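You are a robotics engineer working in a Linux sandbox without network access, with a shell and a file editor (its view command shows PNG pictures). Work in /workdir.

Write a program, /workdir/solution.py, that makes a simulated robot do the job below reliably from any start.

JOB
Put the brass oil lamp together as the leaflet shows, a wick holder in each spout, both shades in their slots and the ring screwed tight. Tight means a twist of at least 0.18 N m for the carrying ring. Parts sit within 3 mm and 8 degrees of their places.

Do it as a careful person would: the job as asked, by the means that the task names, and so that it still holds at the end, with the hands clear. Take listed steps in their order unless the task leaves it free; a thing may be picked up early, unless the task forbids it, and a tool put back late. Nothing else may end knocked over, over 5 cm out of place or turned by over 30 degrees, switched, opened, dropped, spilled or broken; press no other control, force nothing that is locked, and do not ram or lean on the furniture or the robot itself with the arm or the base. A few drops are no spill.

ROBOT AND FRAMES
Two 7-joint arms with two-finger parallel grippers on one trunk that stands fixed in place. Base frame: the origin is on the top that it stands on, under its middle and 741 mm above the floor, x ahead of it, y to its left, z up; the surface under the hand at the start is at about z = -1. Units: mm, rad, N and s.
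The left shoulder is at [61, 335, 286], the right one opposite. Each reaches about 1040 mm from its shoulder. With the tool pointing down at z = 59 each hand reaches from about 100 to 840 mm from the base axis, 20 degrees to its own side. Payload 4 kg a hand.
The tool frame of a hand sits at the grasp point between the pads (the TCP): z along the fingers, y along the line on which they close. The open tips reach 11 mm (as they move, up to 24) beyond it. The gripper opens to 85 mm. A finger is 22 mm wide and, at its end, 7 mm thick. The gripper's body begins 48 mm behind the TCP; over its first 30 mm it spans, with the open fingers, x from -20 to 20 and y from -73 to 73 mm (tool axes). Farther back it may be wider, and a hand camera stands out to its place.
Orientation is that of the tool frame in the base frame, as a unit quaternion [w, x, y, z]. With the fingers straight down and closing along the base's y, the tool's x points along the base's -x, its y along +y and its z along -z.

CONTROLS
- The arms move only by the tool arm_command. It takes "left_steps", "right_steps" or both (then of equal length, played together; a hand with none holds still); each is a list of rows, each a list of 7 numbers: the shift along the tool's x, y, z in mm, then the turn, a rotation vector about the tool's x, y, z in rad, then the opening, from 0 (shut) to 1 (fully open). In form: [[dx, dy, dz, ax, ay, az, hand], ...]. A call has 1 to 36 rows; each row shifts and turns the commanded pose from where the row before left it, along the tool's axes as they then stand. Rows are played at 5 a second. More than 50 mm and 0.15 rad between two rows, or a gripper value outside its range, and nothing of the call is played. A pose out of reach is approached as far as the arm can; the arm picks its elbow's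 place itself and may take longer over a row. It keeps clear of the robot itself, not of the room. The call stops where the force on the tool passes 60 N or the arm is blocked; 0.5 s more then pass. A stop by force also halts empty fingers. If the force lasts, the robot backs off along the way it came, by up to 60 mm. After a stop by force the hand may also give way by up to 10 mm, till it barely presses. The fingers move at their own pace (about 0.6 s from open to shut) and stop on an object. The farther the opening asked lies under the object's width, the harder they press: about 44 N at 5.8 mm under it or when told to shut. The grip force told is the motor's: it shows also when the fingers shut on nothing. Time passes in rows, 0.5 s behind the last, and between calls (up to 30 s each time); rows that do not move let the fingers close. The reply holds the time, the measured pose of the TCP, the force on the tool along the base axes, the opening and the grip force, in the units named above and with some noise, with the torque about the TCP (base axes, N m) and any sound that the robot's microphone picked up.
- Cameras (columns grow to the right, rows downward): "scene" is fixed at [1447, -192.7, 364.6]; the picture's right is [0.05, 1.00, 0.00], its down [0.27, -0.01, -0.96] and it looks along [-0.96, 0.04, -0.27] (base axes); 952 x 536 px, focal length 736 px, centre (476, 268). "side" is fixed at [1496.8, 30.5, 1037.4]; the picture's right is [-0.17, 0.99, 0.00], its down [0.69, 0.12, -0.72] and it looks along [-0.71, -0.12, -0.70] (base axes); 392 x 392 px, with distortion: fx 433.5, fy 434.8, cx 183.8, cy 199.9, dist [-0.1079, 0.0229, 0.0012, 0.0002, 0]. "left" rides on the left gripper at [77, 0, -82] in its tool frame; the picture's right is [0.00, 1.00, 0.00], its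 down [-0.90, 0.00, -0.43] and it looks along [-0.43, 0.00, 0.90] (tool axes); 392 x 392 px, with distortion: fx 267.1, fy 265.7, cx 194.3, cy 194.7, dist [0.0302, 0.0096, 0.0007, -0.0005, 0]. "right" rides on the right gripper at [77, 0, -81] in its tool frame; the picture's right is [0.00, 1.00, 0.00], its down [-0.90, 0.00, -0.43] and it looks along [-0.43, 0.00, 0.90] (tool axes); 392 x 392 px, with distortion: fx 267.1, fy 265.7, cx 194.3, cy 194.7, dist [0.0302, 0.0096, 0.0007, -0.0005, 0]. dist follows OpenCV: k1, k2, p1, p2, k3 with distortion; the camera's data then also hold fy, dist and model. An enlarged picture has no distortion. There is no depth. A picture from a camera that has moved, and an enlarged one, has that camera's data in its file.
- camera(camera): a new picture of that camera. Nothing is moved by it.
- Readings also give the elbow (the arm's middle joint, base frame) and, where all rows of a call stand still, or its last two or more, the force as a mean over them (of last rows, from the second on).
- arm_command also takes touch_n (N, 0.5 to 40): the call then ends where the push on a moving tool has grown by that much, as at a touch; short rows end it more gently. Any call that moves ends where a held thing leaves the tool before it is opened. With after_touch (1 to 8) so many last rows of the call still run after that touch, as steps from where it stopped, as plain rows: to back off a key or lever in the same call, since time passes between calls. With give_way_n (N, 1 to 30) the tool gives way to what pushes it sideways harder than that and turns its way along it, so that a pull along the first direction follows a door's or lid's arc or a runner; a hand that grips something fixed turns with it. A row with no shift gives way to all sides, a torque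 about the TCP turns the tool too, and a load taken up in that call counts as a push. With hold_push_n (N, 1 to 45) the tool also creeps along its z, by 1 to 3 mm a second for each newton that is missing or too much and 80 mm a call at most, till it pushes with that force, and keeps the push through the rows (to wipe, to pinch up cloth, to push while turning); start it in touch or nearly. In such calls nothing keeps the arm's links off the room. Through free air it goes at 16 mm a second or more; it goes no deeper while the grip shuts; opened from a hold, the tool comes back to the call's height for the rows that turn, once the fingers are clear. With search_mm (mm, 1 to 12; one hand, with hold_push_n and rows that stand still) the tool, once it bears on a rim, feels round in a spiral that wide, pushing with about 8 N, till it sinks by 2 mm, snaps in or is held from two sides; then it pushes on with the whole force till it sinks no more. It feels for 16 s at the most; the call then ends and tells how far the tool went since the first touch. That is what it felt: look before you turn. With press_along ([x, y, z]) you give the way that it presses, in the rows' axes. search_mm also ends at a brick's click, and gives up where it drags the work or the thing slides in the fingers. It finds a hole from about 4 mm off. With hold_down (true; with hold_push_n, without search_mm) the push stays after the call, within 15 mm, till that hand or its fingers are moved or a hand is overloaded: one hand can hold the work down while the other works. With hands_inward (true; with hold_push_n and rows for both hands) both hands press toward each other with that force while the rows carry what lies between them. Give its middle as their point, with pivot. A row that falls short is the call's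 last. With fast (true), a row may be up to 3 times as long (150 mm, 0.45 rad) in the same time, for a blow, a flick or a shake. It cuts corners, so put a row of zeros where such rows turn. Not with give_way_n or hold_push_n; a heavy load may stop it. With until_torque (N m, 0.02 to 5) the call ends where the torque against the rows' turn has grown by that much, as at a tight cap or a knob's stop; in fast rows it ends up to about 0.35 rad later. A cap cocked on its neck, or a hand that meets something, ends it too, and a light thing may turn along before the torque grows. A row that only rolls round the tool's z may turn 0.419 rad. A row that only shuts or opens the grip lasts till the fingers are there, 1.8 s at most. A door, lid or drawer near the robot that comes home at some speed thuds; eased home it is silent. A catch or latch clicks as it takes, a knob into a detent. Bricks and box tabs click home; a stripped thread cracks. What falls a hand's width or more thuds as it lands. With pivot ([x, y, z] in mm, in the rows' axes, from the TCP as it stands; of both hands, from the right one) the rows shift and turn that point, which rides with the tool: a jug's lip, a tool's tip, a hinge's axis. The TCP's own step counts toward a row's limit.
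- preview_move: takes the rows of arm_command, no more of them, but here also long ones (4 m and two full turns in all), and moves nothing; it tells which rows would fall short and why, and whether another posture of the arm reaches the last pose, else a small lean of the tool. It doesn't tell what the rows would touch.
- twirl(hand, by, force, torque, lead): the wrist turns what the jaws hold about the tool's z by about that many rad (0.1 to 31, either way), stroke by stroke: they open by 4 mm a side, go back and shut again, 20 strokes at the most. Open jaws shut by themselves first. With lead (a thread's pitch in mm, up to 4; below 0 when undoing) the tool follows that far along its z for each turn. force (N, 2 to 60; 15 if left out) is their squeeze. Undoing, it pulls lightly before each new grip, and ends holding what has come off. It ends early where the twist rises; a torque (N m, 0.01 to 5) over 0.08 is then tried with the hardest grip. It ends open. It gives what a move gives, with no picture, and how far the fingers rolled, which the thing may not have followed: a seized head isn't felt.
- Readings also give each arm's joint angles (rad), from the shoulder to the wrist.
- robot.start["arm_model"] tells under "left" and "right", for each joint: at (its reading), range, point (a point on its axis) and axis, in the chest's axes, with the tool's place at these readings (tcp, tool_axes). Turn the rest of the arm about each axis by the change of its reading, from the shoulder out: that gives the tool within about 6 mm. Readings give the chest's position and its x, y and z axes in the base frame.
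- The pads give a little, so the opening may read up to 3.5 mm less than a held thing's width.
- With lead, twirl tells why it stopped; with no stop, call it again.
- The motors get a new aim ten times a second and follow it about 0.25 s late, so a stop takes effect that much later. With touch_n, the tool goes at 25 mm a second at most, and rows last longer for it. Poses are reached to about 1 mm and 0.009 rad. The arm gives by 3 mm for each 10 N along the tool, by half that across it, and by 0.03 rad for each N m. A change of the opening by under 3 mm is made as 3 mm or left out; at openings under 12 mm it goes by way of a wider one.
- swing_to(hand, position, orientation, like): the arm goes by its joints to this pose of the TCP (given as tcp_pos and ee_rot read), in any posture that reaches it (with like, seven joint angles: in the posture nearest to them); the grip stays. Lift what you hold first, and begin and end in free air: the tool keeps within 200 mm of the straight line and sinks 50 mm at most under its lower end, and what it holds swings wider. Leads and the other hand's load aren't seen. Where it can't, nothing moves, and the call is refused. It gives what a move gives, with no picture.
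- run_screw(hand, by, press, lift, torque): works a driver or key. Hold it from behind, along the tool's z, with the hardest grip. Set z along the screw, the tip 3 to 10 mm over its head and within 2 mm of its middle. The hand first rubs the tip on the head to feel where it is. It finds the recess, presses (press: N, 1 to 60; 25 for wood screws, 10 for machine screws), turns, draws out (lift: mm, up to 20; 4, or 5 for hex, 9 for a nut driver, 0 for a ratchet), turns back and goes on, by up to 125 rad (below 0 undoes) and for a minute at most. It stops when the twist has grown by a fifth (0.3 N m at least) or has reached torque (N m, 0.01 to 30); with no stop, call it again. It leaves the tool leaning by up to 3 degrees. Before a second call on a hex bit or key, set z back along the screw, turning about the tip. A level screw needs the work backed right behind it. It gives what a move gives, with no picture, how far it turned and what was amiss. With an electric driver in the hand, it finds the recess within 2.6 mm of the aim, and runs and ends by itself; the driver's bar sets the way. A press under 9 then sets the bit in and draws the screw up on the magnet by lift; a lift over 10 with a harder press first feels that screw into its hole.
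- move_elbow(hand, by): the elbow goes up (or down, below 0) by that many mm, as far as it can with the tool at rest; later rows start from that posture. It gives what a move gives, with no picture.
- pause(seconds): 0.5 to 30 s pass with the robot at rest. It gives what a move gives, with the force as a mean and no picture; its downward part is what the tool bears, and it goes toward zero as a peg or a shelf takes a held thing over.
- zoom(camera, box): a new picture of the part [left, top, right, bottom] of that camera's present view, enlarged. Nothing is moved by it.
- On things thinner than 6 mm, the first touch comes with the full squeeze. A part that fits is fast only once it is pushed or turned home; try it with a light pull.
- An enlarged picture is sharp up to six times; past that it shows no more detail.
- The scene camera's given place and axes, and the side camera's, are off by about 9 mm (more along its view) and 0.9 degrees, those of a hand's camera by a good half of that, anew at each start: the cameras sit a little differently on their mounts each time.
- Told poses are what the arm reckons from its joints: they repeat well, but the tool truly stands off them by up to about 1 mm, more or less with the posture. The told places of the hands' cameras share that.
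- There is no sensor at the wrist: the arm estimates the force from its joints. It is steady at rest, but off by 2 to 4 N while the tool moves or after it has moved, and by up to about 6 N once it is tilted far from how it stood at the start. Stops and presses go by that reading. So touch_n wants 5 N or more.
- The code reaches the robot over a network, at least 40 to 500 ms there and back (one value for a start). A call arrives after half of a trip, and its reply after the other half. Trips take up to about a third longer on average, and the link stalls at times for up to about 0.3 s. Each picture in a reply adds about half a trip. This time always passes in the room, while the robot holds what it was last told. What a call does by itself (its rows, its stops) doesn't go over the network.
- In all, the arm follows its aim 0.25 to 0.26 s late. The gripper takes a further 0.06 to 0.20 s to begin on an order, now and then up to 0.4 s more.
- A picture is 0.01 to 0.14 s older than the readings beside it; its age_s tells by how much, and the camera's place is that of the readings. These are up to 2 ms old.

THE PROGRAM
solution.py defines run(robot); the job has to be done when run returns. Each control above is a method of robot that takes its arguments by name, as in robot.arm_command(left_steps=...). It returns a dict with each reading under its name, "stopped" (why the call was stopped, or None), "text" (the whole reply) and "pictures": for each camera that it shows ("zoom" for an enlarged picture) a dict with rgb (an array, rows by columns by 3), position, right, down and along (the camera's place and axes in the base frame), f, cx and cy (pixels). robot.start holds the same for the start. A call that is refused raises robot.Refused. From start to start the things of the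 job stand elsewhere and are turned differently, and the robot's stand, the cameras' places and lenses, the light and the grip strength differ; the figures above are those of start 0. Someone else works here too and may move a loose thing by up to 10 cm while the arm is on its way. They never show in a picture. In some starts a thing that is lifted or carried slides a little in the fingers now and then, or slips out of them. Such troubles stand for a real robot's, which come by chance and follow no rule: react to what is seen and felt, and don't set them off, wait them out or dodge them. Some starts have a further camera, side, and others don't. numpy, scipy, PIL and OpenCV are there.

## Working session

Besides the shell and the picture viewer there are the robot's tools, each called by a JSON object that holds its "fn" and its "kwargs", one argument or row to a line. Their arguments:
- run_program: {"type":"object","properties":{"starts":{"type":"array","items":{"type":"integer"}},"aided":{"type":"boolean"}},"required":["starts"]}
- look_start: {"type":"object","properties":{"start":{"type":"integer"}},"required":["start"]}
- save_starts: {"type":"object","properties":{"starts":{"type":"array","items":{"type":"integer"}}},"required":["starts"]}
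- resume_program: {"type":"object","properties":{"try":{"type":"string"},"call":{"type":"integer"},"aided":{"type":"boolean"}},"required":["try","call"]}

Start 0 reads:
t: 0.0
left_tcp_pos: [445.3, 115.2, 293.8]
left_ee_rot: [0.0, -0.001, 1.0, 0.0]
left_ft_force: [0.0, 0.0, 0.0]
left_moment: [0.0, 0.0, 0.0]
left_grip_width: 85.1
left_grip_force: 0.2
left_joint angles: [0.099, 0.394, -0.599, 1.482, 0.225, 1.333, 2.424]
left_elbow: [217.8, 321.1, 675.8]
right_tcp_pos: [461.9, -287.2, 263.2]
right_ee_rot: [0.001, 0.001, 1.0, 0.0]
right_ft_force: [0.0, 0.0, 0.0]
right_moment: [0.0, 0.0, 0.0]
right_grip_width: 85.1
right_grip_force: 0.1
right_joint angles: [-0.738, 0.733, -1.504, 1.66, 0.737, 1.459, 2.297]
right_elbow: [257.0, -524.0, 603.2]
chest position: [0.1, -0.1, 285.7]
chest axes: [[1.0, 0.0002, 0.0], [-0.0002, 1.0, 0.0], [0.0, 0.0, 1.0]]
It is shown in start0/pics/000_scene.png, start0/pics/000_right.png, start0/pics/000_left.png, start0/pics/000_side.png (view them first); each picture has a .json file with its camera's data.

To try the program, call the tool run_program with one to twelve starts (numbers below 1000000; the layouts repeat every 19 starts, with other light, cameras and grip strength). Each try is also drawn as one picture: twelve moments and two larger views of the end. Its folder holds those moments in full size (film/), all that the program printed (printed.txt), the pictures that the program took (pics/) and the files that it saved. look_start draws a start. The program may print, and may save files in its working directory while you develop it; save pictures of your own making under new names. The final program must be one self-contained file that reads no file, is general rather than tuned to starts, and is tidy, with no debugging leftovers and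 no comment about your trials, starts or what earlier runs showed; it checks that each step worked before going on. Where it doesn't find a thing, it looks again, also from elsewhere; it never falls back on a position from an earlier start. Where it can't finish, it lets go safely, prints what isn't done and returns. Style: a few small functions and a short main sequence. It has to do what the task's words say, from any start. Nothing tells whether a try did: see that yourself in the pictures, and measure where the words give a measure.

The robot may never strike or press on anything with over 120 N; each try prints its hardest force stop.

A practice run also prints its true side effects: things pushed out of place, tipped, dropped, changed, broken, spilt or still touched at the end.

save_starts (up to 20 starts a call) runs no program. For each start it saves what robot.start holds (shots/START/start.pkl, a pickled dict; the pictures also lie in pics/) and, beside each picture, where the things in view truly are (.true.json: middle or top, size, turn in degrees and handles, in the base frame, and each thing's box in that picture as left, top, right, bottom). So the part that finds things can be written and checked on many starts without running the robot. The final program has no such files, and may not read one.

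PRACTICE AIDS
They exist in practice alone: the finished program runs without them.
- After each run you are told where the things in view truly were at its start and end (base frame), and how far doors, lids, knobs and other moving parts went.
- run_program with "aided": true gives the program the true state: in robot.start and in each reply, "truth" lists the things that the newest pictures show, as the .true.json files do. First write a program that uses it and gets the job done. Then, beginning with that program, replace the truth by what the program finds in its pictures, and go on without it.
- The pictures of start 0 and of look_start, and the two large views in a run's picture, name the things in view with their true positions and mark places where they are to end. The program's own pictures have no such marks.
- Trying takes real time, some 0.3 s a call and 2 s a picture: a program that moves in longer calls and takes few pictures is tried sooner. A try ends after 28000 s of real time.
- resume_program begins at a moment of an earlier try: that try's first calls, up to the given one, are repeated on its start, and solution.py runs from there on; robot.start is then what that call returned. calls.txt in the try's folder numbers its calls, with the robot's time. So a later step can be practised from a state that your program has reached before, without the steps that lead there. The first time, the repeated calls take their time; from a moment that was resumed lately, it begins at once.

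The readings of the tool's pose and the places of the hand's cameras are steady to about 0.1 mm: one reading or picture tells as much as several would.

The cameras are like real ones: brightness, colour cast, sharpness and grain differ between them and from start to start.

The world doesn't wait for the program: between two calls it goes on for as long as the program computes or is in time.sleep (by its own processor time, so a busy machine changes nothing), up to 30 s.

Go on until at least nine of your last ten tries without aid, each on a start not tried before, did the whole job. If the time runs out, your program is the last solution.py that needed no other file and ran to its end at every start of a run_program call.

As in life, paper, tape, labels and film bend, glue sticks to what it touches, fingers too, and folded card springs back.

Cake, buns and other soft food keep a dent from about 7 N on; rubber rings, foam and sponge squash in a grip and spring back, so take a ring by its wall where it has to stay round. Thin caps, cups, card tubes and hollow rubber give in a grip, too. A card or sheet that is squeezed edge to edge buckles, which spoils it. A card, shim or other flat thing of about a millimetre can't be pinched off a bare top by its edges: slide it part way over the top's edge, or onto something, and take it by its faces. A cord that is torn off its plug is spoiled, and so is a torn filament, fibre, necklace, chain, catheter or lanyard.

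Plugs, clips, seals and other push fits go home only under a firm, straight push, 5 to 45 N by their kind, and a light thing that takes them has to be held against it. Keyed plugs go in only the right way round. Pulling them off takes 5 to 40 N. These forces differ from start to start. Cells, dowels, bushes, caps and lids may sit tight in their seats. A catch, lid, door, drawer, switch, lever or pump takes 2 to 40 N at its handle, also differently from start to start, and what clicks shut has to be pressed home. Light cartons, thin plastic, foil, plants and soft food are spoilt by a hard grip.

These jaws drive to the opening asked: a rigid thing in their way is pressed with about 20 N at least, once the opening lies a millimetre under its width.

```bash
cd /workdir; ls -laR . | head -60; cat start0/pics/*.json
```

```text
.:
total 16
drwxr-xr-x  4 agent agent 4096 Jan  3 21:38 .
drwxr-xr-x 22 root  root  4096 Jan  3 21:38 ..
drwxr-xr-x  2 agent agent 4096 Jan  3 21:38 pics
drwxr-xr-x  3 agent agent 4096 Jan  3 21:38 start0

./pics:
total 8
drwxr-xr-x 2 agent agent 4096 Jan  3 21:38 .
drwxr-xr-x 4 agent agent 4096 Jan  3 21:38 ..

./start0:
total 12
drwxr-xr-x 3 agent agent 4096 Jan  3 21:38 .
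drwxr-xr-x 4 agent agent 4096 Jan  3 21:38 ..
drwxr-xr-x 2 agent agent 4096 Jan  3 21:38 pics

./start0/pics:
total 1632
drwxr-xr-x 2 agent agent   4096 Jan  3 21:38 .
drwxr-xr-x 3 agent agent   4096 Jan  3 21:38 ..
-rw-r--r-- 1 agent agent    272 Jan  1  1970 000_left.json
-rw-r--r-- 1 agent agent 215678 Jan  1  1970 000_left.png
-rw-r--r-- 1 agent agent    271 Jan  1  1970 000_right.json
-rw-r--r-- 1 agent agent 204601 Jan  1  1970 000_right.png
-rw-r--r-- 1 agent agent    192 Jan  1  1970 000_scene.json
-rw-r--r-- 1 agent agent 956099 Jan  1  1970 000_scene.png
-rw-r--r-- 1 agent agent    274 Jan  1  1970 000_side.json
-rw-r--r-- 1 agent agent 263694 Jan  1  1970 000_side.png
{"position": [367.2, 113.7, 374.6], "right": [-0.0018, 1.0, -0.0011], "down": [0.9026, 0.0021, 0.4306], "along": [0.4306, -0.0002, -0.9026], "f": 267.1, "cx": 194.3, "cy": 194.7, "fy": 265.7, "dist": [0.0302, 0.0096, 0.0007, -0.0005, 0], "model": "radial", "age_s": 0.034}{"position": [384.8, -286.6, 345.5], "right": [0.0013, 1.0, -0.0008], "down": [0.902, -0.0008, 0.4316], "along": [0.4316, -0.0013, -0.902], "f": 267.1, "cx": 194.3, "cy": 194.7, "fy": 265.7, "dist": [0.0302, 0.0096, 0.0007, -0.0005, 0], "model": "radial", "age_s": 0.028}{"position": [1447.0, -192.7, 364.6], "right": [0.0457, 0.999, 0.0], "down": [0.267, -0.0122, -0.9636], "along": [-0.9626, 0.044, -0.2673], "f": 736.3, "cx": 476.0, "cy": 268.0, "age_s": 0.04}{"position": [1496.8, 30.5, 1037.4], "right": [-0.1714, 0.9852, 0.0], "down": [0.6865, 0.1194, -0.7173], "along": [-0.7067, -0.1229, -0.6968], "f": 433.5, "cx": 183.8, "cy": 199.9, "fy": 434.8, "dist": [-0.1079, 0.0229, 0.0012, 0.0002, 0], "model": "radial", "age_s": 0.024}
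```

View /workdir/start0/pics/000_scene.png

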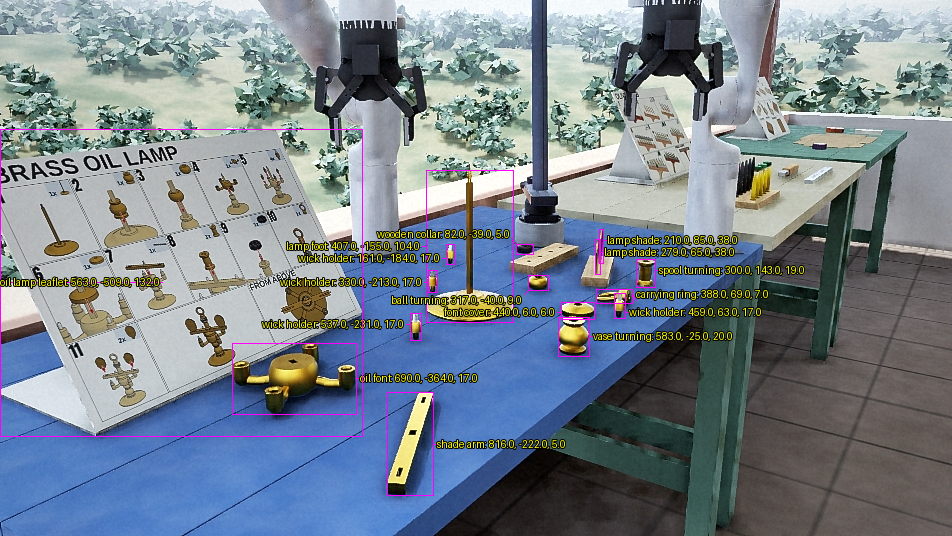

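View /workdir/start0/pics/000_right.png

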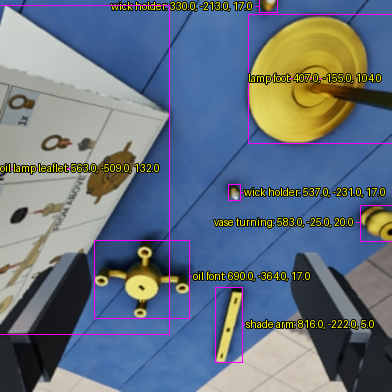

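View /workdir/start0/pics/000_left.png

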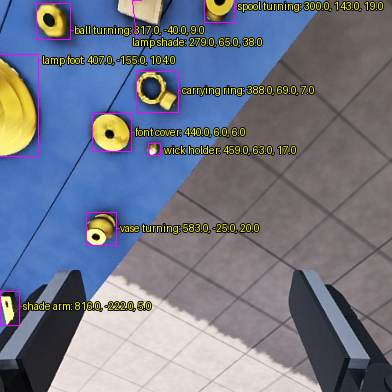

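View /workdir/start0/pics/000_side.png

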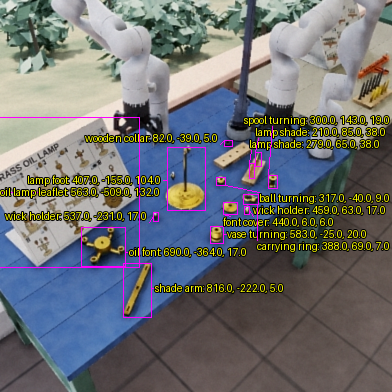

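{"fn": "save_starts", "kwargs": {
  "starts": [0,1,2,3,4,5,6,7,8,9,10,11,12,13,14,15,16,17,18,19]
}}

```text
shots/0: start.pkl, pics/000_scene.true.json, pics/000_right.true.json, pics/000_left.true.json, pics/000_side.true.json
shots/1: start.pkl, pics/000_scene.true.json, pics/000_right.true.json, pics/000_left.true.json, pics/000_side.true.json
shots/2: start.pkl, pics/000_scene.true.json, pics/000_right.true.json, pics/000_left.true.json, pics/000_side.true.json
shots/3: start.pkl, pics/000_scene.true.json, pics/000_right.true.json, pics/000_left.true.json, pics/000_side.true.json
shots/4: start.pkl, pics/000_scene.true.json, pics/000_right.true.json, pics/000_left.true.json, pics/000_side.true.json
shots/5: start.pkl, pics/000_scene.true.json, pics/000_right.true.json, pics/000_left.true.json, pics/000_side.true.json
shots/6: start.pkl, pics/000_scene.true.json, pics/000_right.true.json, pics/000_left.true.json, pics/000_side.true.json
shots/7: start.pkl, pics/000_scene.true.json, pics/000_right.true.json, pics/000_left.true.json, pics/000_side.true.json
shots/8: start.pkl, pics/000_scene.true.json, pics/000_right.true.json, pics/000_left.true.json, pics/000_side.true.json
shots/9: start.pkl, pics/000_scene.true.json, pics/000_right.true.json, pics/000_left.true.json, pics/000_side.true.json
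shots/10: start.pkl, pics/000_scene.true.json, pics/000_right.true.json, pics/000_left.true.json, pics/000_side.true.json
shots/11: start.pkl, pics/000_scene.true.json, pics/000_right.true.json, pics/000_left.true.json, pics/000_side.true.json
shots/12: start.pkl, pics/000_scene.true.json, pics/000_right.true.json, pics/000_left.true.json, pics/000_side.true.json
shots/13: start.pkl, pics/000_scene.true.json, pics/000_right.true.json, pics/000_left.true.json, pics/000_side.true.json
shots/14: start.pkl, pics/000_scene.true.json, pics/000_right.true.json, pics/000_left.true.json, pics/000_side.true.json
shots/15: start.pkl, pics/000_scene.true.json, pics/000_right.true.json, pics/000_left.true.json, pics/000_side.true.json
shots/16: start.pkl, pics/000_scene.true.json, pics/000_right.true.json, pics/000_left.true.json, pics/000_side.true.json
shots/17: start.pkl, pics/000_scene.true.json, pics/000_right.true.json, pics/000_left.true.json, pics/000_side.true.json
shots/18: start.pkl, pics/000_scene.true.json, pics/000_right.true.json, pics/000_left.true.json, pics/000_side.true.json
shots/19: start.pkl, pics/000_scene.true.json, pics/000_right.true.json, pics/000_left.true.json, pics/000_side.true.json
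```

```bash
cd /workdir; ls shots shots/0 shots/0/pics; cat shots/0/pics/*scene.true.json; nproc; free -g; python3 -c "import cv2,scipy,numpy,sys;print(cv2.__version__,scipy.__version__,numpy.__version__,sys.version)"; pip list 2>/dev/null
```

```text
shots:
0
1
10
11
12
13
14
15
16
17
18
19
2
3
4
5
6
7
8
9

shots/0:
pics
start.pkl

shots/0/pics:
000_left.json
000_left.png
000_left.true.json
000_right.json
000_right.png
000_right.true.json
000_scene.json
000_scene.png
000_scene.true.json
000_side.json
000_side.png
000_side.true.json
{"time_s": 0.0, "things": [{"name": "lamp foot", "centre": [407.0, -155.0, 104.0], "size": [134.0, 134.0, 210.0], "yaw": 144.0, "tilt": 0, "foot_top_z": [-1.0, 209.0], "box": [426, 170, 513, 322]}, {"name": "vase turning", "centre": [583.0, -25.0, 20.0], "size": [40.0, 40.0, 42.0], "yaw": 152.0, "tilt": 0, "foot_top_z": [-1.0, 41.0], "box": [558, 317, 589, 356]}, {"name": "ball turning", "centre": [317.0, -40.0, 9.0], "size": [32.0, 32.0, 20.0], "yaw": -113.0, "tilt": 0, "foot_top_z": [-1.0, 19.0], "box": [528, 275, 548, 290]}, {"name": "oil font", "centre": [690.0, -364.0, 17.0], "size": [107.0, 107.0, 36.0], "yaw": -143.0, "tilt": 0, "foot_top_z": [-1.0, 35.0], "box": [232, 343, 356, 414]}, {"name": "wick holder", "centre": [161.0, -184.0, 17.0], "size": [15.0, 15.0, 37.0], "yaw": -129.0, "tilt": 0, "foot_top_z": [-1.0, 36.0], "box": [446, 244, 454, 264]}, {"name": "wick holder", "centre": [537.0, -231.0, 17.0], "size": [15.0, 15.0, 37.0], "yaw": -129.0, "tilt": 0, "foot_top_z": [-1.0, 36.0], "box": [410, 313, 421, 340]}, {"name": "wick holder", "centre": [459.0, 63.0, 17.0], "size": [15.0, 15.0, 37.0], "yaw": -48.0, "tilt": 0, "foot_top_z": [-1.0, 36.0], "box": [614, 293, 625, 318]}, {"name": "wick holder", "centre": [330.0, -213.0, 17.0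], "size": [15.0, 15.0, 37.0], "yaw": 72.0, "tilt": 0, "foot_top_z": [-1.0, 36.0], "box": [428, 270, 437, 292]}, {"name": "font cover", "centre": [440.0, 6.0, 6.0], "size": [49.0, 49.0, 14.0], "yaw": -46.0, "tilt": 0, "foot_top_z": [-1.0, 13.0], "box": [561, 302, 594, 319]}, {"name": "shade arm", "centre": [816.0, -222.0, 5.0], "size": [180.0, 16.0, 12.0], "yaw": -7.0, "tilt": 0, "foot_top_z": [-1.0, 11.0], "box": [387, 392, 433, 495]}, {"name": "lamp shade", "centre": [279.0, 65.0, 38.0], "size": [46.0, 3.0, 69.0], "yaw": 164.0, "tilt": 0, "foot_top_z": [4.0, 73.0], "box": [595, 239, 600, 274]}, {"name": "lamp shade", "centre": [210.0, 85.0, 38.0], "size": [46.0, 3.0, 69.0], "yaw": 164.0, "tilt": 0, "foot_top_z": [4.0, 73.0], "box": [599, 229, 603, 263]}, {"name": "spool turning", "centre": [300.0, 143.0, 19.0], "size": [28.0, 28.0, 40.0], "yaw": -132.0, "tilt": 0, "foot_top_z": [-1.0, 39.0], "box": [636, 259, 655, 287]}, {"name": "wooden collar", "centre": [82.0, -39.0, 5.0], "size": [32.0, 32.0, 12.0], "yaw": 155.0, "tilt": 0, "foot_top_z": [-1.0, 11.0], "box": [516, 244, 533, 254]}, {"name": "carrying ring", "centre": [388.0, 69.0, 7.0], "size": [41.0, 22.0, 55.0], "yaw": -34.0, "tilt": 101, "foot_top_z": [-9.0, 23.0], "box": [596, 289, 632, 303]}, {"name": "oil lamp leaflet", "centre": [563.0, -509.0, 132.0], "size": [420.0, 193.0, 265.0], "yaw": 147.0, "tilt": 0, "foot_top_z": [-1.0, 264.0], "box": [0, 129, 362, 436]}]}2
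               total        used        free      shared  buff/cache   available
Mem:               3           0           3           0           0           3
Swap:              0           0           0
4.12.0 1.16.1 2.3.5 3.13.15 (main, Aug  5 2026, 12:25:43) [GCC 15.3.0]
```

```bash
cd /workdir; cat > tr.py <<'E'
import json,glob,pickle
def truth(s):
    out=[]
    for f in sorted(glob.glob(f'shots/{s}/pics/*.true.json')):
        for t in json.load(open(f))['things']:
            t={k:v for k,v in t.items() if k!='box'}
            if t not in out: out.append(t)
    return sorted(out,key=lambda t:t['name'])
if __name__=='__main__':
  for s in range(20):
    st=pickle.load(open(f'shots/{s}/start.pkl','rb'))
    print('==',s,st['left_tcp_pos'],st['right_tcp_pos'],list(st['pictures']),st['pictures']['scene']['position'], st.get('chest position'))
    for t in truth(s): print('   ',t['name'],t['centre'],t['size'],t['yaw'],t['tilt'],t['foot_top_z'],{k:v for k,v in t.items() if k not in('name','centre','size','yaw','tilt','foot_top_z')})
E
python3 tr.py | head -90; python3 -c "
import pickle
st=pickle.load(open('shots/0/start.pkl','rb'))
for k,v in st.items():
    if k!='pictures': print(k,v)
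print({k:v for k,v in st['pictures']['left'].items() if k!='rgb'})
"
```

```text
== 0 [445.3, 115.2, 293.8] [461.9, -287.2, 263.2] ['scene', 'right', 'left', 'side'] [1447.  -192.7  364.6] [0.1, -0.1, 285.7]
    ball turning [317.0, -40.0, 9.0] [32.0, 32.0, 20.0] -113.0 0 [-1.0, 19.0] {}
    carrying ring [388.0, 69.0, 7.0] [41.0, 22.0, 55.0] -34.0 101 [-9.0, 23.0] {}
    font cover [440.0, 6.0, 6.0] [49.0, 49.0, 14.0] -46.0 0 [-1.0, 13.0] {}
    lamp foot [407.0, -155.0, 104.0] [134.0, 134.0, 210.0] 144.0 0 [-1.0, 209.0] {}
    lamp shade [279.0, 65.0, 38.0] [46.0, 3.0, 69.0] 164.0 0 [4.0, 73.0] {}
    lamp shade [210.0, 85.0, 38.0] [46.0, 3.0, 69.0] 164.0 0 [4.0, 73.0] {}
    oil font [690.0, -364.0, 17.0] [107.0, 107.0, 36.0] -143.0 0 [-1.0, 35.0] {}
    oil lamp leaflet [563.0, -509.0, 132.0] [420.0, 193.0, 265.0] 147.0 0 [-1.0, 264.0] {}
    shade arm [816.0, -222.0, 5.0] [180.0, 16.0, 12.0] -7.0 0 [-1.0, 11.0] {}
    spool turning [300.0, 143.0, 19.0] [28.0, 28.0, 40.0] -132.0 0 [-1.0, 39.0] {}
    vase turning [583.0, -25.0, 20.0] [40.0, 40.0, 42.0] 152.0 0 [-1.0, 41.0] {}
    wick holder [161.0, -184.0, 17.0] [15.0, 15.0, 37.0] -129.0 0 [-1.0, 36.0] {}
    wick holder [537.0, -231.0, 17.0] [15.0, 15.0, 37.0] -129.0 0 [-1.0, 36.0] {}
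    wick holder [459.0, 63.0, 17.0] [15.0, 15.0, 37.0] -48.0 0 [-1.0, 36.0] {}
    wick holder [330.0, -213.0, 17.0] [15.0, 15.0, 37.0] 72.0 0 [-1.0, 36.0] {}
    wooden collar [82.0, -39.0, 5.0] [32.0, 32.0, 12.0] 155.0 0 [-1.0, 11.0] {}
== 1 [542.6, -31.2, 316.5] [393.4, -521.6, 293.8] ['scene', 'right', 'left', 'side'] [1171.7 -906.7  399.1] [-0.1, -0.1, 285.8]
    ball turning [198.0, 316.0, 1.0] [32.0, 32.0, 20.0] 62.0 0 [-9.0, 11.0] {}
    carrying ring [305.0, 317.0, -1.0] [41.0, 22.0, 55.0] -137.0 101 [-17.0, 15.0] {}
    font cover [286.0, -476.0, -2.0] [49.0, 49.0, 14.0] 133.0 0 [-9.0, 5.0] {}
    lamp foot [171.0, -132.0, 96.0] [134.0, 134.0, 210.0] 90.0 0 [-9.0, 201.0] {}
    lamp shade [172.0, 85.0, 31.0] [46.0, 3.0, 69.0] 107.0 0 [-4.0, 65.0] {}
    lamp shade [152.0, 154.0, 31.0] [46.0, 3.0, 69.0] 107.0 0 [-4.0, 65.0] {}
    oil font [177.0, -419.0, 9.0] [107.0, 107.0, 36.0] -84.0 0 [-9.0, 27.0] {}
    shade arm [315.0, -223.0, -3.0] [180.0, 16.0, 12.0] -93.0 0 [-9.0, 3.0] {}
    spool turning [244.0, 238.0, 11.0] [28.0, 28.0, 40.0] 154.0 0 [-9.0, 31.0] {}
    vase turning [-2.0, -217.0, 12.0] [40.0, 40.0, 42.0] -51.0 0 [-9.0, 33.0] {}
    wick holder [78.0, -53.0, 10.0] [15.0, 15.0, 37.0] -162.0 0 [-9.0, 28.0] {}
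    wick holder [191.0, 261.0, 10.0] [15.0, 15.0, 37.0] -110.0 0 [-9.0, 28.0] {}
    wick holder [165.0, -2.0, 10.0] [15.0, 15.0, 37.0] -158.0 0 [-9.0, 28.0] {}
    wick holder [7.0, -88.0, 10.0] [15.0, 15.0, 37.0] -37.0 0 [-9.0, 28.0] {}
    wooden collar [279.0, -53.0, -3.0] [32.0, 32.0, 12.0] 21.0 0 [-9.0, 3.0] {}
== 2 [540.0, 59.9, 318.7] [463.2, -284.8, 318.4] ['scene', 'right', 'left', 'side'] [1479.4 -296.6  327.5] [-0.2, 0.2, 285.7]
    ball turning [282.0, 196.0, 5.0] [32.0, 32.0, 20.0] 18.0 0 [-5.0, 15.0] {}
    carrying ring [498.0, 82.0, 3.0] [41.0, 22.0, 55.0] 176.0 101 [-13.0, 19.0] {}
    font cover [410.0, 120.0, 2.0] [49.0, 49.0, 14.0] 151.0 0 [-5.0, 9.0] {}
    lamp foot [434.0, -124.0, 100.0] [134.0, 134.0, 210.0] -150.0 0 [-5.0, 205.0] {}
    lamp shade [301.0, 89.0, 35.0] [46.0, 3.0, 69.0] 147.0 0 [0.0, 69.0] {}
    lamp shade [241.0, 129.0, 35.0] [46.0, 3.0, 69.0] 147.0 0 [0.0, 69.0] {}
    oil font [637.0, -129.0, 13.0] [107.0, 107.0, 36.0] -38.0 0 [-5.0, 31.0] {}
    oil lamp leaflet [644.0, -453.0, 128.0] [420.0, 193.0, 265.0] 141.0 0 [-5.0, 261.0] {}
    shade arm [706.0, -35.0, 1.0] [180.0, 16.0, 12.0] 158.0 0 [-5.0, 7.0] {}
    spool turning [253.0, -186.0, 15.0] [28.0, 28.0, 40.0] 145.0 0 [-5.0, 35.0] {}
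    vase turning [804.0, -241.0, 16.0] [40.0, 40.0, 42.0] -95.0 0 [-5.0, 37.0] {}
    wick holder [557.0, 26.0, 14.0] [15.0, 15.0, 37.0] 52.0 0 [-5.0, 32.0] {}
    wick holder [271.0, 269.0, 14.0] [15.0, 15.0, 37.0] 36.0 0 [-5.0, 32.0] {}
    wick holder [352.0, 4.0, 14.0] [15.0, 15.0, 37.0] -91.0 0 [-5.0, 32.0] {}
    wick holder [259.0, -124.0, 14.0] [15.0, 15.0, 37.0] -14.0 0 [-5.0, 32.0] {}
    wooden collar [184.0, 299.0, 1.0] [32.0, 32.0, 12.0] 160.0 0 [-5.0, 7.0] {}
== 3 [440.3, 132.9, 253.5] [366.0, -278.4, 327.4] ['scene', 'right', 'left', 'side'] [1718.1  100.1  683.5] [0.0, -0.1, 285.8]
    ball turning [497.0, -217.0, 6.0] [32.0, 32.0, 20.0] -152.0 0 [-4.0, 16.0] {}
    carrying ring [192.0, 248.0, 4.0] [41.0, 22.0, 55.0] -83.0 101 [-12.0, 20.0] {}
    font cover [784.0, -130.0, 3.0] [49.0, 49.0, 14.0] 174.0 0 [-4.0, 10.0] {}
    lamp foot [544.0, -43.0, 101.0] [134.0, 134.0, 210.0] 71.0 0 [-4.0, 206.0] {}
    lamp shade [340.0, 40.0, 35.0] [46.0, 3.0, 69.0] 175.0 0 [1.0, 70.0] {}
    lamp shade [269.0, 46.0, 35.0] [46.0, 3.0, 69.0] 175.0 0 [1.0, 70.0] {}
    oil font [664.0, -387.0, 14.0] [107.0, 107.0, 36.0] -113.0 0 [-4.0, 32.0] {}
    shade arm [696.0, -262.0, 2.0] [180.0, 16.0, 12.0] 127.0 0 [-4.0, 8.0] {}
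    shade block [305.0, 43.0, 4.0] [140.0, 44.0, 16.0] 175.0 0 [-4.0, 12.0] {}
    spool turning [367.0, -88.0, 16.0] [28.0, 28.0, 40.0] 163.0 0 [-4.0, 36.0] {}
    vase turning [419.0, -270.0, 17.0] [40.0, 40.0, 42.0] -141.0 0 [-4.0, 38.0] {}
    wick holder [263.0, -41.0, 14.0] [15.0, 15.0, 37.0] 31.0 0 [-4.0, 33.0] {}
    wick holder [152.0, 162.0, 14.0] [15.0, 15.0, 37.0] 36.0 0 [-4.0, 33.0] {}
    wick holder [310.0, 241.0, 14.0] [15.0, 15.0, 37.0] 160.0 0 [-4.0, 33.0] {}
    wick holder [248.0, -111.0, 14.0] [15.0, 15.0, 37.0] 125.0 0 [-4.0, 33.0] {}
    wooden collar [376.0, 104.0, 2.0] [32.0, 32.0, 12.0] -136.0 0 [-4.0, 8.0] {}
== 4 [542.1, 32.3, 312.9] [449.8, -436.9, 323.0] ['scene', 'right', 'left', 'side'] [1348.5 -520.5  471.8] [0.1, 0.1, 285.8]
    ball turning [502.0, 5.0, 6.0] [32.0, 32.0, 20.0] -21.0 0 [-4.0, 16.0] {}
    carrying ring [390.0, -135.0, 4.0] [41.0, 22.0, 55.0] -76.0 101 [-13.0, 20.0] {}
    font cover [365.0, -243.0, 3.0] [49.0, 49.0, 14.0] -177.0 0 [-4.0, 10.0] {}
    lamp foot [557.0, -281.0, 101.0] [134.0, 134.0, 210.0] -157.0 0 [-4.0, 206.0] {}
    lamp shade [258.0, 21.0, 35.0] [46.0, 3.0, 69.0] 130.0 0 [1.0, 70.0] {}
    lamp shade [211.0, 76.0, 35.0] [46.0, 3.0, 69.0] 130.0 0 [1.0, 70.0] {}
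    oil font [716.0, -464.0, 14.0] [107.0, 107.0, 36.0] -3.0 0 [-4.0, 32.0] {}
    oil lamp leaflet [358.0, -496.0, 128.0] [420.0, 193.0, 265.0] 145.0 0 [-4.0, 261.0] {}
    shade arm [848.0, -279.0, 2.0] [180.0, 16.0, 12.0] 154.0 0 [-4.0, 8.0] {}
    spool turning [449.0, -69.0, 16.0] [28.0, 28.0, 40.0] -60.0 0 [-4.0, 36.0] {}
    vase turning [699.0, -213.0, 17.0] [40.0, 40.0, 42.0] -97.0 0 [-4.0, 38.0] {}
    wick holder [301.0, 122.0, 14.0] [15.0, 15.0, 37.0] -168.0 0 [-4.0, 33.0] {}
    wick holder [364.0, 100.0, 14.0] [15.0, 15.0, 37.0] 22.0 0 [-4.0, 33.0] {}
    wick holder [290.0, -168.0, 14.0] [15.0, 15.0, 37.0] -8.0 0 [-4.0, 33.0] {}
    wick holder [378.0, 154.0, 14.0] [15.0, 15.0, 37.0] -70.0 0 [-4.0, 33.0] {}
    wooden collar [257.0, 196.0, 2.0] [32.0, 32.0, 12.0] -56.0 0 [-4.0, 8.0] {}
== 5 [543.5, -11.6, 326.2] [477.0, -582.7, 254.8] ['scene', 'right', 'left', 'side'] [372.1 666.2 521.3] [0.1, 0.1, 285.8]
    ball turning [102.0, -152.0, 10.0] [32.0, 32.0, 20.0] 19.0 0 [0.0, 20.0] {}
    carrying ring [290.0, 151.0, 8.0] [41.0, 22.0, 55.0] -10.0 101 [-8.0, 24.0] {}
    font cover [357.0, -95.0, 7.0] [49.0, 49.0, 14.0] -9.0 0 [0.0, 14.0] {}
    lamp foot [352.0, -408.0, 105.0] [134.0, 134.0, 210.0] 26.0 0 [0.0, 210.0] {}
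    lamp shade [223.0, 22.0, 39.0] [46.0, 3.0, 69.0] 129.0 0 [5.0, 74.0] {}
stopped None
text t: 0.0
left_tcp_pos: [445.3, 115.2, 293.8]
left_ee_rot: [0.0, -0.001, 1.0, 0.0]
left_ft_force: [0.0, 0.0, 0.0]
left_moment: [0.0, 0.0, 0.0]
left_grip_width: 85.1
left_grip_force: 0.2
left_joint angles: [0.099, 0.394, -0.599, 1.482, 0.225, 1.333, 2.424]
left_elbow: [217.8, 321.1, 675.8]
right_tcp_pos: [461.9, -287.2, 263.2]
right_ee_rot: [0.001, 0.001, 1.0, 0.0]
right_ft_force: [0.0, 0.0, 0.0]
right_moment: [0.0, 0.0, 0.0]
right_grip_width: 85.1
right_grip_force: 0.1
right_joint angles: [-0.738, 0.733, -1.504, 1.66, 0.737, 1.459, 2.297]
right_elbow: [257.0, -524.0, 603.2]
chest position: [0.1, -0.1, 285.7]
chest axes: [[1.0, 0.0002, 0.0], [-0.0002, 1.0, 0.0], [0.0, 0.0, 1.0]]
t 0.0
left_tcp_pos [445.3, 115.2, 293.8]
left_ee_rot [0.0, -0.001, 1.0, 0.0]
left_ft_force [0.0, 0.0, 0.0]
left_moment [0.0, 0.0, 0.0]
left_grip_width 85.1
left_grip_force 0.2
left_joint angles [0.099, 0.394, -0.599, 1.482, 0.225, 1.333, 2.424]
left_elbow [217.8, 321.1, 675.8]
right_tcp_pos [461.9, -287.2, 263.2]
right_ee_rot [0.001, 0.001, 1.0, 0.0]
right_ft_force [0.0, 0.0, 0.0]
right_moment [0.0, 0.0, 0.0]
right_grip_width 85.1
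right_grip_force 0.1
right_joint angles [-0.738, 0.733, -1.504, 1.66, 0.737, 1.459, 2.297]
right_elbow [257.0, -524.0, 603.2]
chest position [0.1, -0.1, 285.7]
chest axes [[1.0, 0.0002, 0.0], [-0.0002, 1.0, 0.0], [0.0, 0.0, 1.0]]
arm_model {'left': {'at': [0.10018, 0.39479, -0.59812, 1.48144, 0.22515, 1.33413, 2.42513], 'range': [[-3.05433, 3.05433], [-2.19911, 2.19911], [-3.05433, 3.05433], [0.03491, 2.53073], [-3.05433, 3.05433], [-2.04204, 2.04204], [-3.05433, 3.05433]], 'point': [[60.0, 330.0, -128.3], [60.5, 335.3, 0.0], [141.7, 333.6, 194.2], [218.4, 320.6, 389.8], [367.6, 182.8, 342.4], [445.2, 115.2, 317.5], [445.2, 115.1, 150.1]], 'axis': [[0.0, 0.0, -1.0], [0.0999, 0.995, 0.0], [0.3828, -0.0384, 0.9231], [0.5998, 0.7703, -0.2166], [0.734, -0.6374, -0.2342], [0.6558, 0.755, 0.0004], [0.0004, 0.0002, -1.0]], 'slides': [False, False, False, False, False, False, False], 'tcp': [445.2, 115.1, 8.0], 'tool_axes': [[-1.0, -0.0013, -0.0004], [-0.0013, 1.0, 0.0002], [0.0004, 0.0002, -1.0]]}, 'right': {'at': [-0.73775, 0.73269, -1.505, 1.65928, 0.73705, 1.45962, 2.2965], 'range': [[-3.05433, 3.05433], [-2.19911, 2.19911], [-3.05433, 3.05433], [0.03491, 2.53073], [-3.05433, 3.05433], [-2.04204, 2.04204], [-3.05433, 3.05433]], 'point': [[60.0, -330.0, -128.3], [56.4, -334.0, 0.0], [156.2, -433.3, 156.4], [257.1, -524.5, 317.1], [391.6, -366.2, 298.5], [461.5, -287.5, 286.9], [461.6, -287.3, 119.4]], 'axis': [[0.0, 0.0, 1.0], [0.6726, 0.74, 0.0], [-0.4949, 0.4499, -0.7434], [-0.5047, 0.5477, 0.6674], [-0.6609, -0.7425, 0.1096], [-0.747, 0.6648, -0.0009], [-0.0015, -0.0004, 1.0]], 'slides': [False, False, False, False, False, False, False], 'tcp': [461.9, -287.2, -22.6], 'tool_axes': [[-1.0, 0.0014, -0.0015], [0.0014, 1.0, 0.0004], [0.0015, 0.0004, -1.0]]}}
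{'position': array([367.2, 113.7, 374.6]), 'right': array([-0.0018,  1.    , -0.0011]), 'down': array([0.9026, 0.0021, 0.4306]), 'along': array([ 4.306e-01, -2.000e-04, -9.026e-01]), 'f': 267.1, 'cx': 194.3, 'cy': 194.7, 'fy': 265.7, 'dist': array([ 0.0302,  0.0096,  0.0007, -0.0005,  0.    ]), 'model': 'radial', 'age_s': 0.034}Traceback (most recent call last):
  File "/workdir/tr.py", line 13, in <module>
    for t in truth(s): print('   ',t['name'],t['centre'],t['size'],t['yaw'],t['tilt'],t['foot_top_z'],{k:v for k,v in t.items() if k not in('name','centre','size','yaw','tilt','foot_top_z')})
                       ~~~~~^^^^^^^^^^^^^^^^^^^^^^^^^^^^^^^^^^^^^^^^^^^^^^^^^^^^^^^^^^^^^^^^^^^^^^^^^^^^^^^^^^^^^^^^^^^^^^^^^^^^^^^^^^^^^^^^^^^^^^^^^^^^^^^^^^^^^^^^^^^^^^^^^^^^^^^^^^^^^^^^^^^
BrokenPipeError: [Errno 32] Broken pipe
```

```bash
cd /workdir; python3 -c "
from PIL import Image
for k in range(0,20,4):
    im=Image.new('RGB',(952*2,536*2))
    for i in range(4):
        a=Image.open(f'shots/{k+i}/pics/000_scene.png'); print(a.size)
        im.paste(a,(i%2*952,i//2*536))
    im.save(f'/tmp/m{k}.png')
"
```

```text
(952, 536)
(952, 536)
(952, 536)
(952, 536)
(952, 536)
(952, 536)
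(952, 536)
(952, 536)
(952, 536)
(952, 536)
(952, 536)
(952, 536)
(952, 536)
(952, 536)
(952, 536)
(952, 536)
(952, 536)
(952, 536)
(952, 536)
(952, 536)
```

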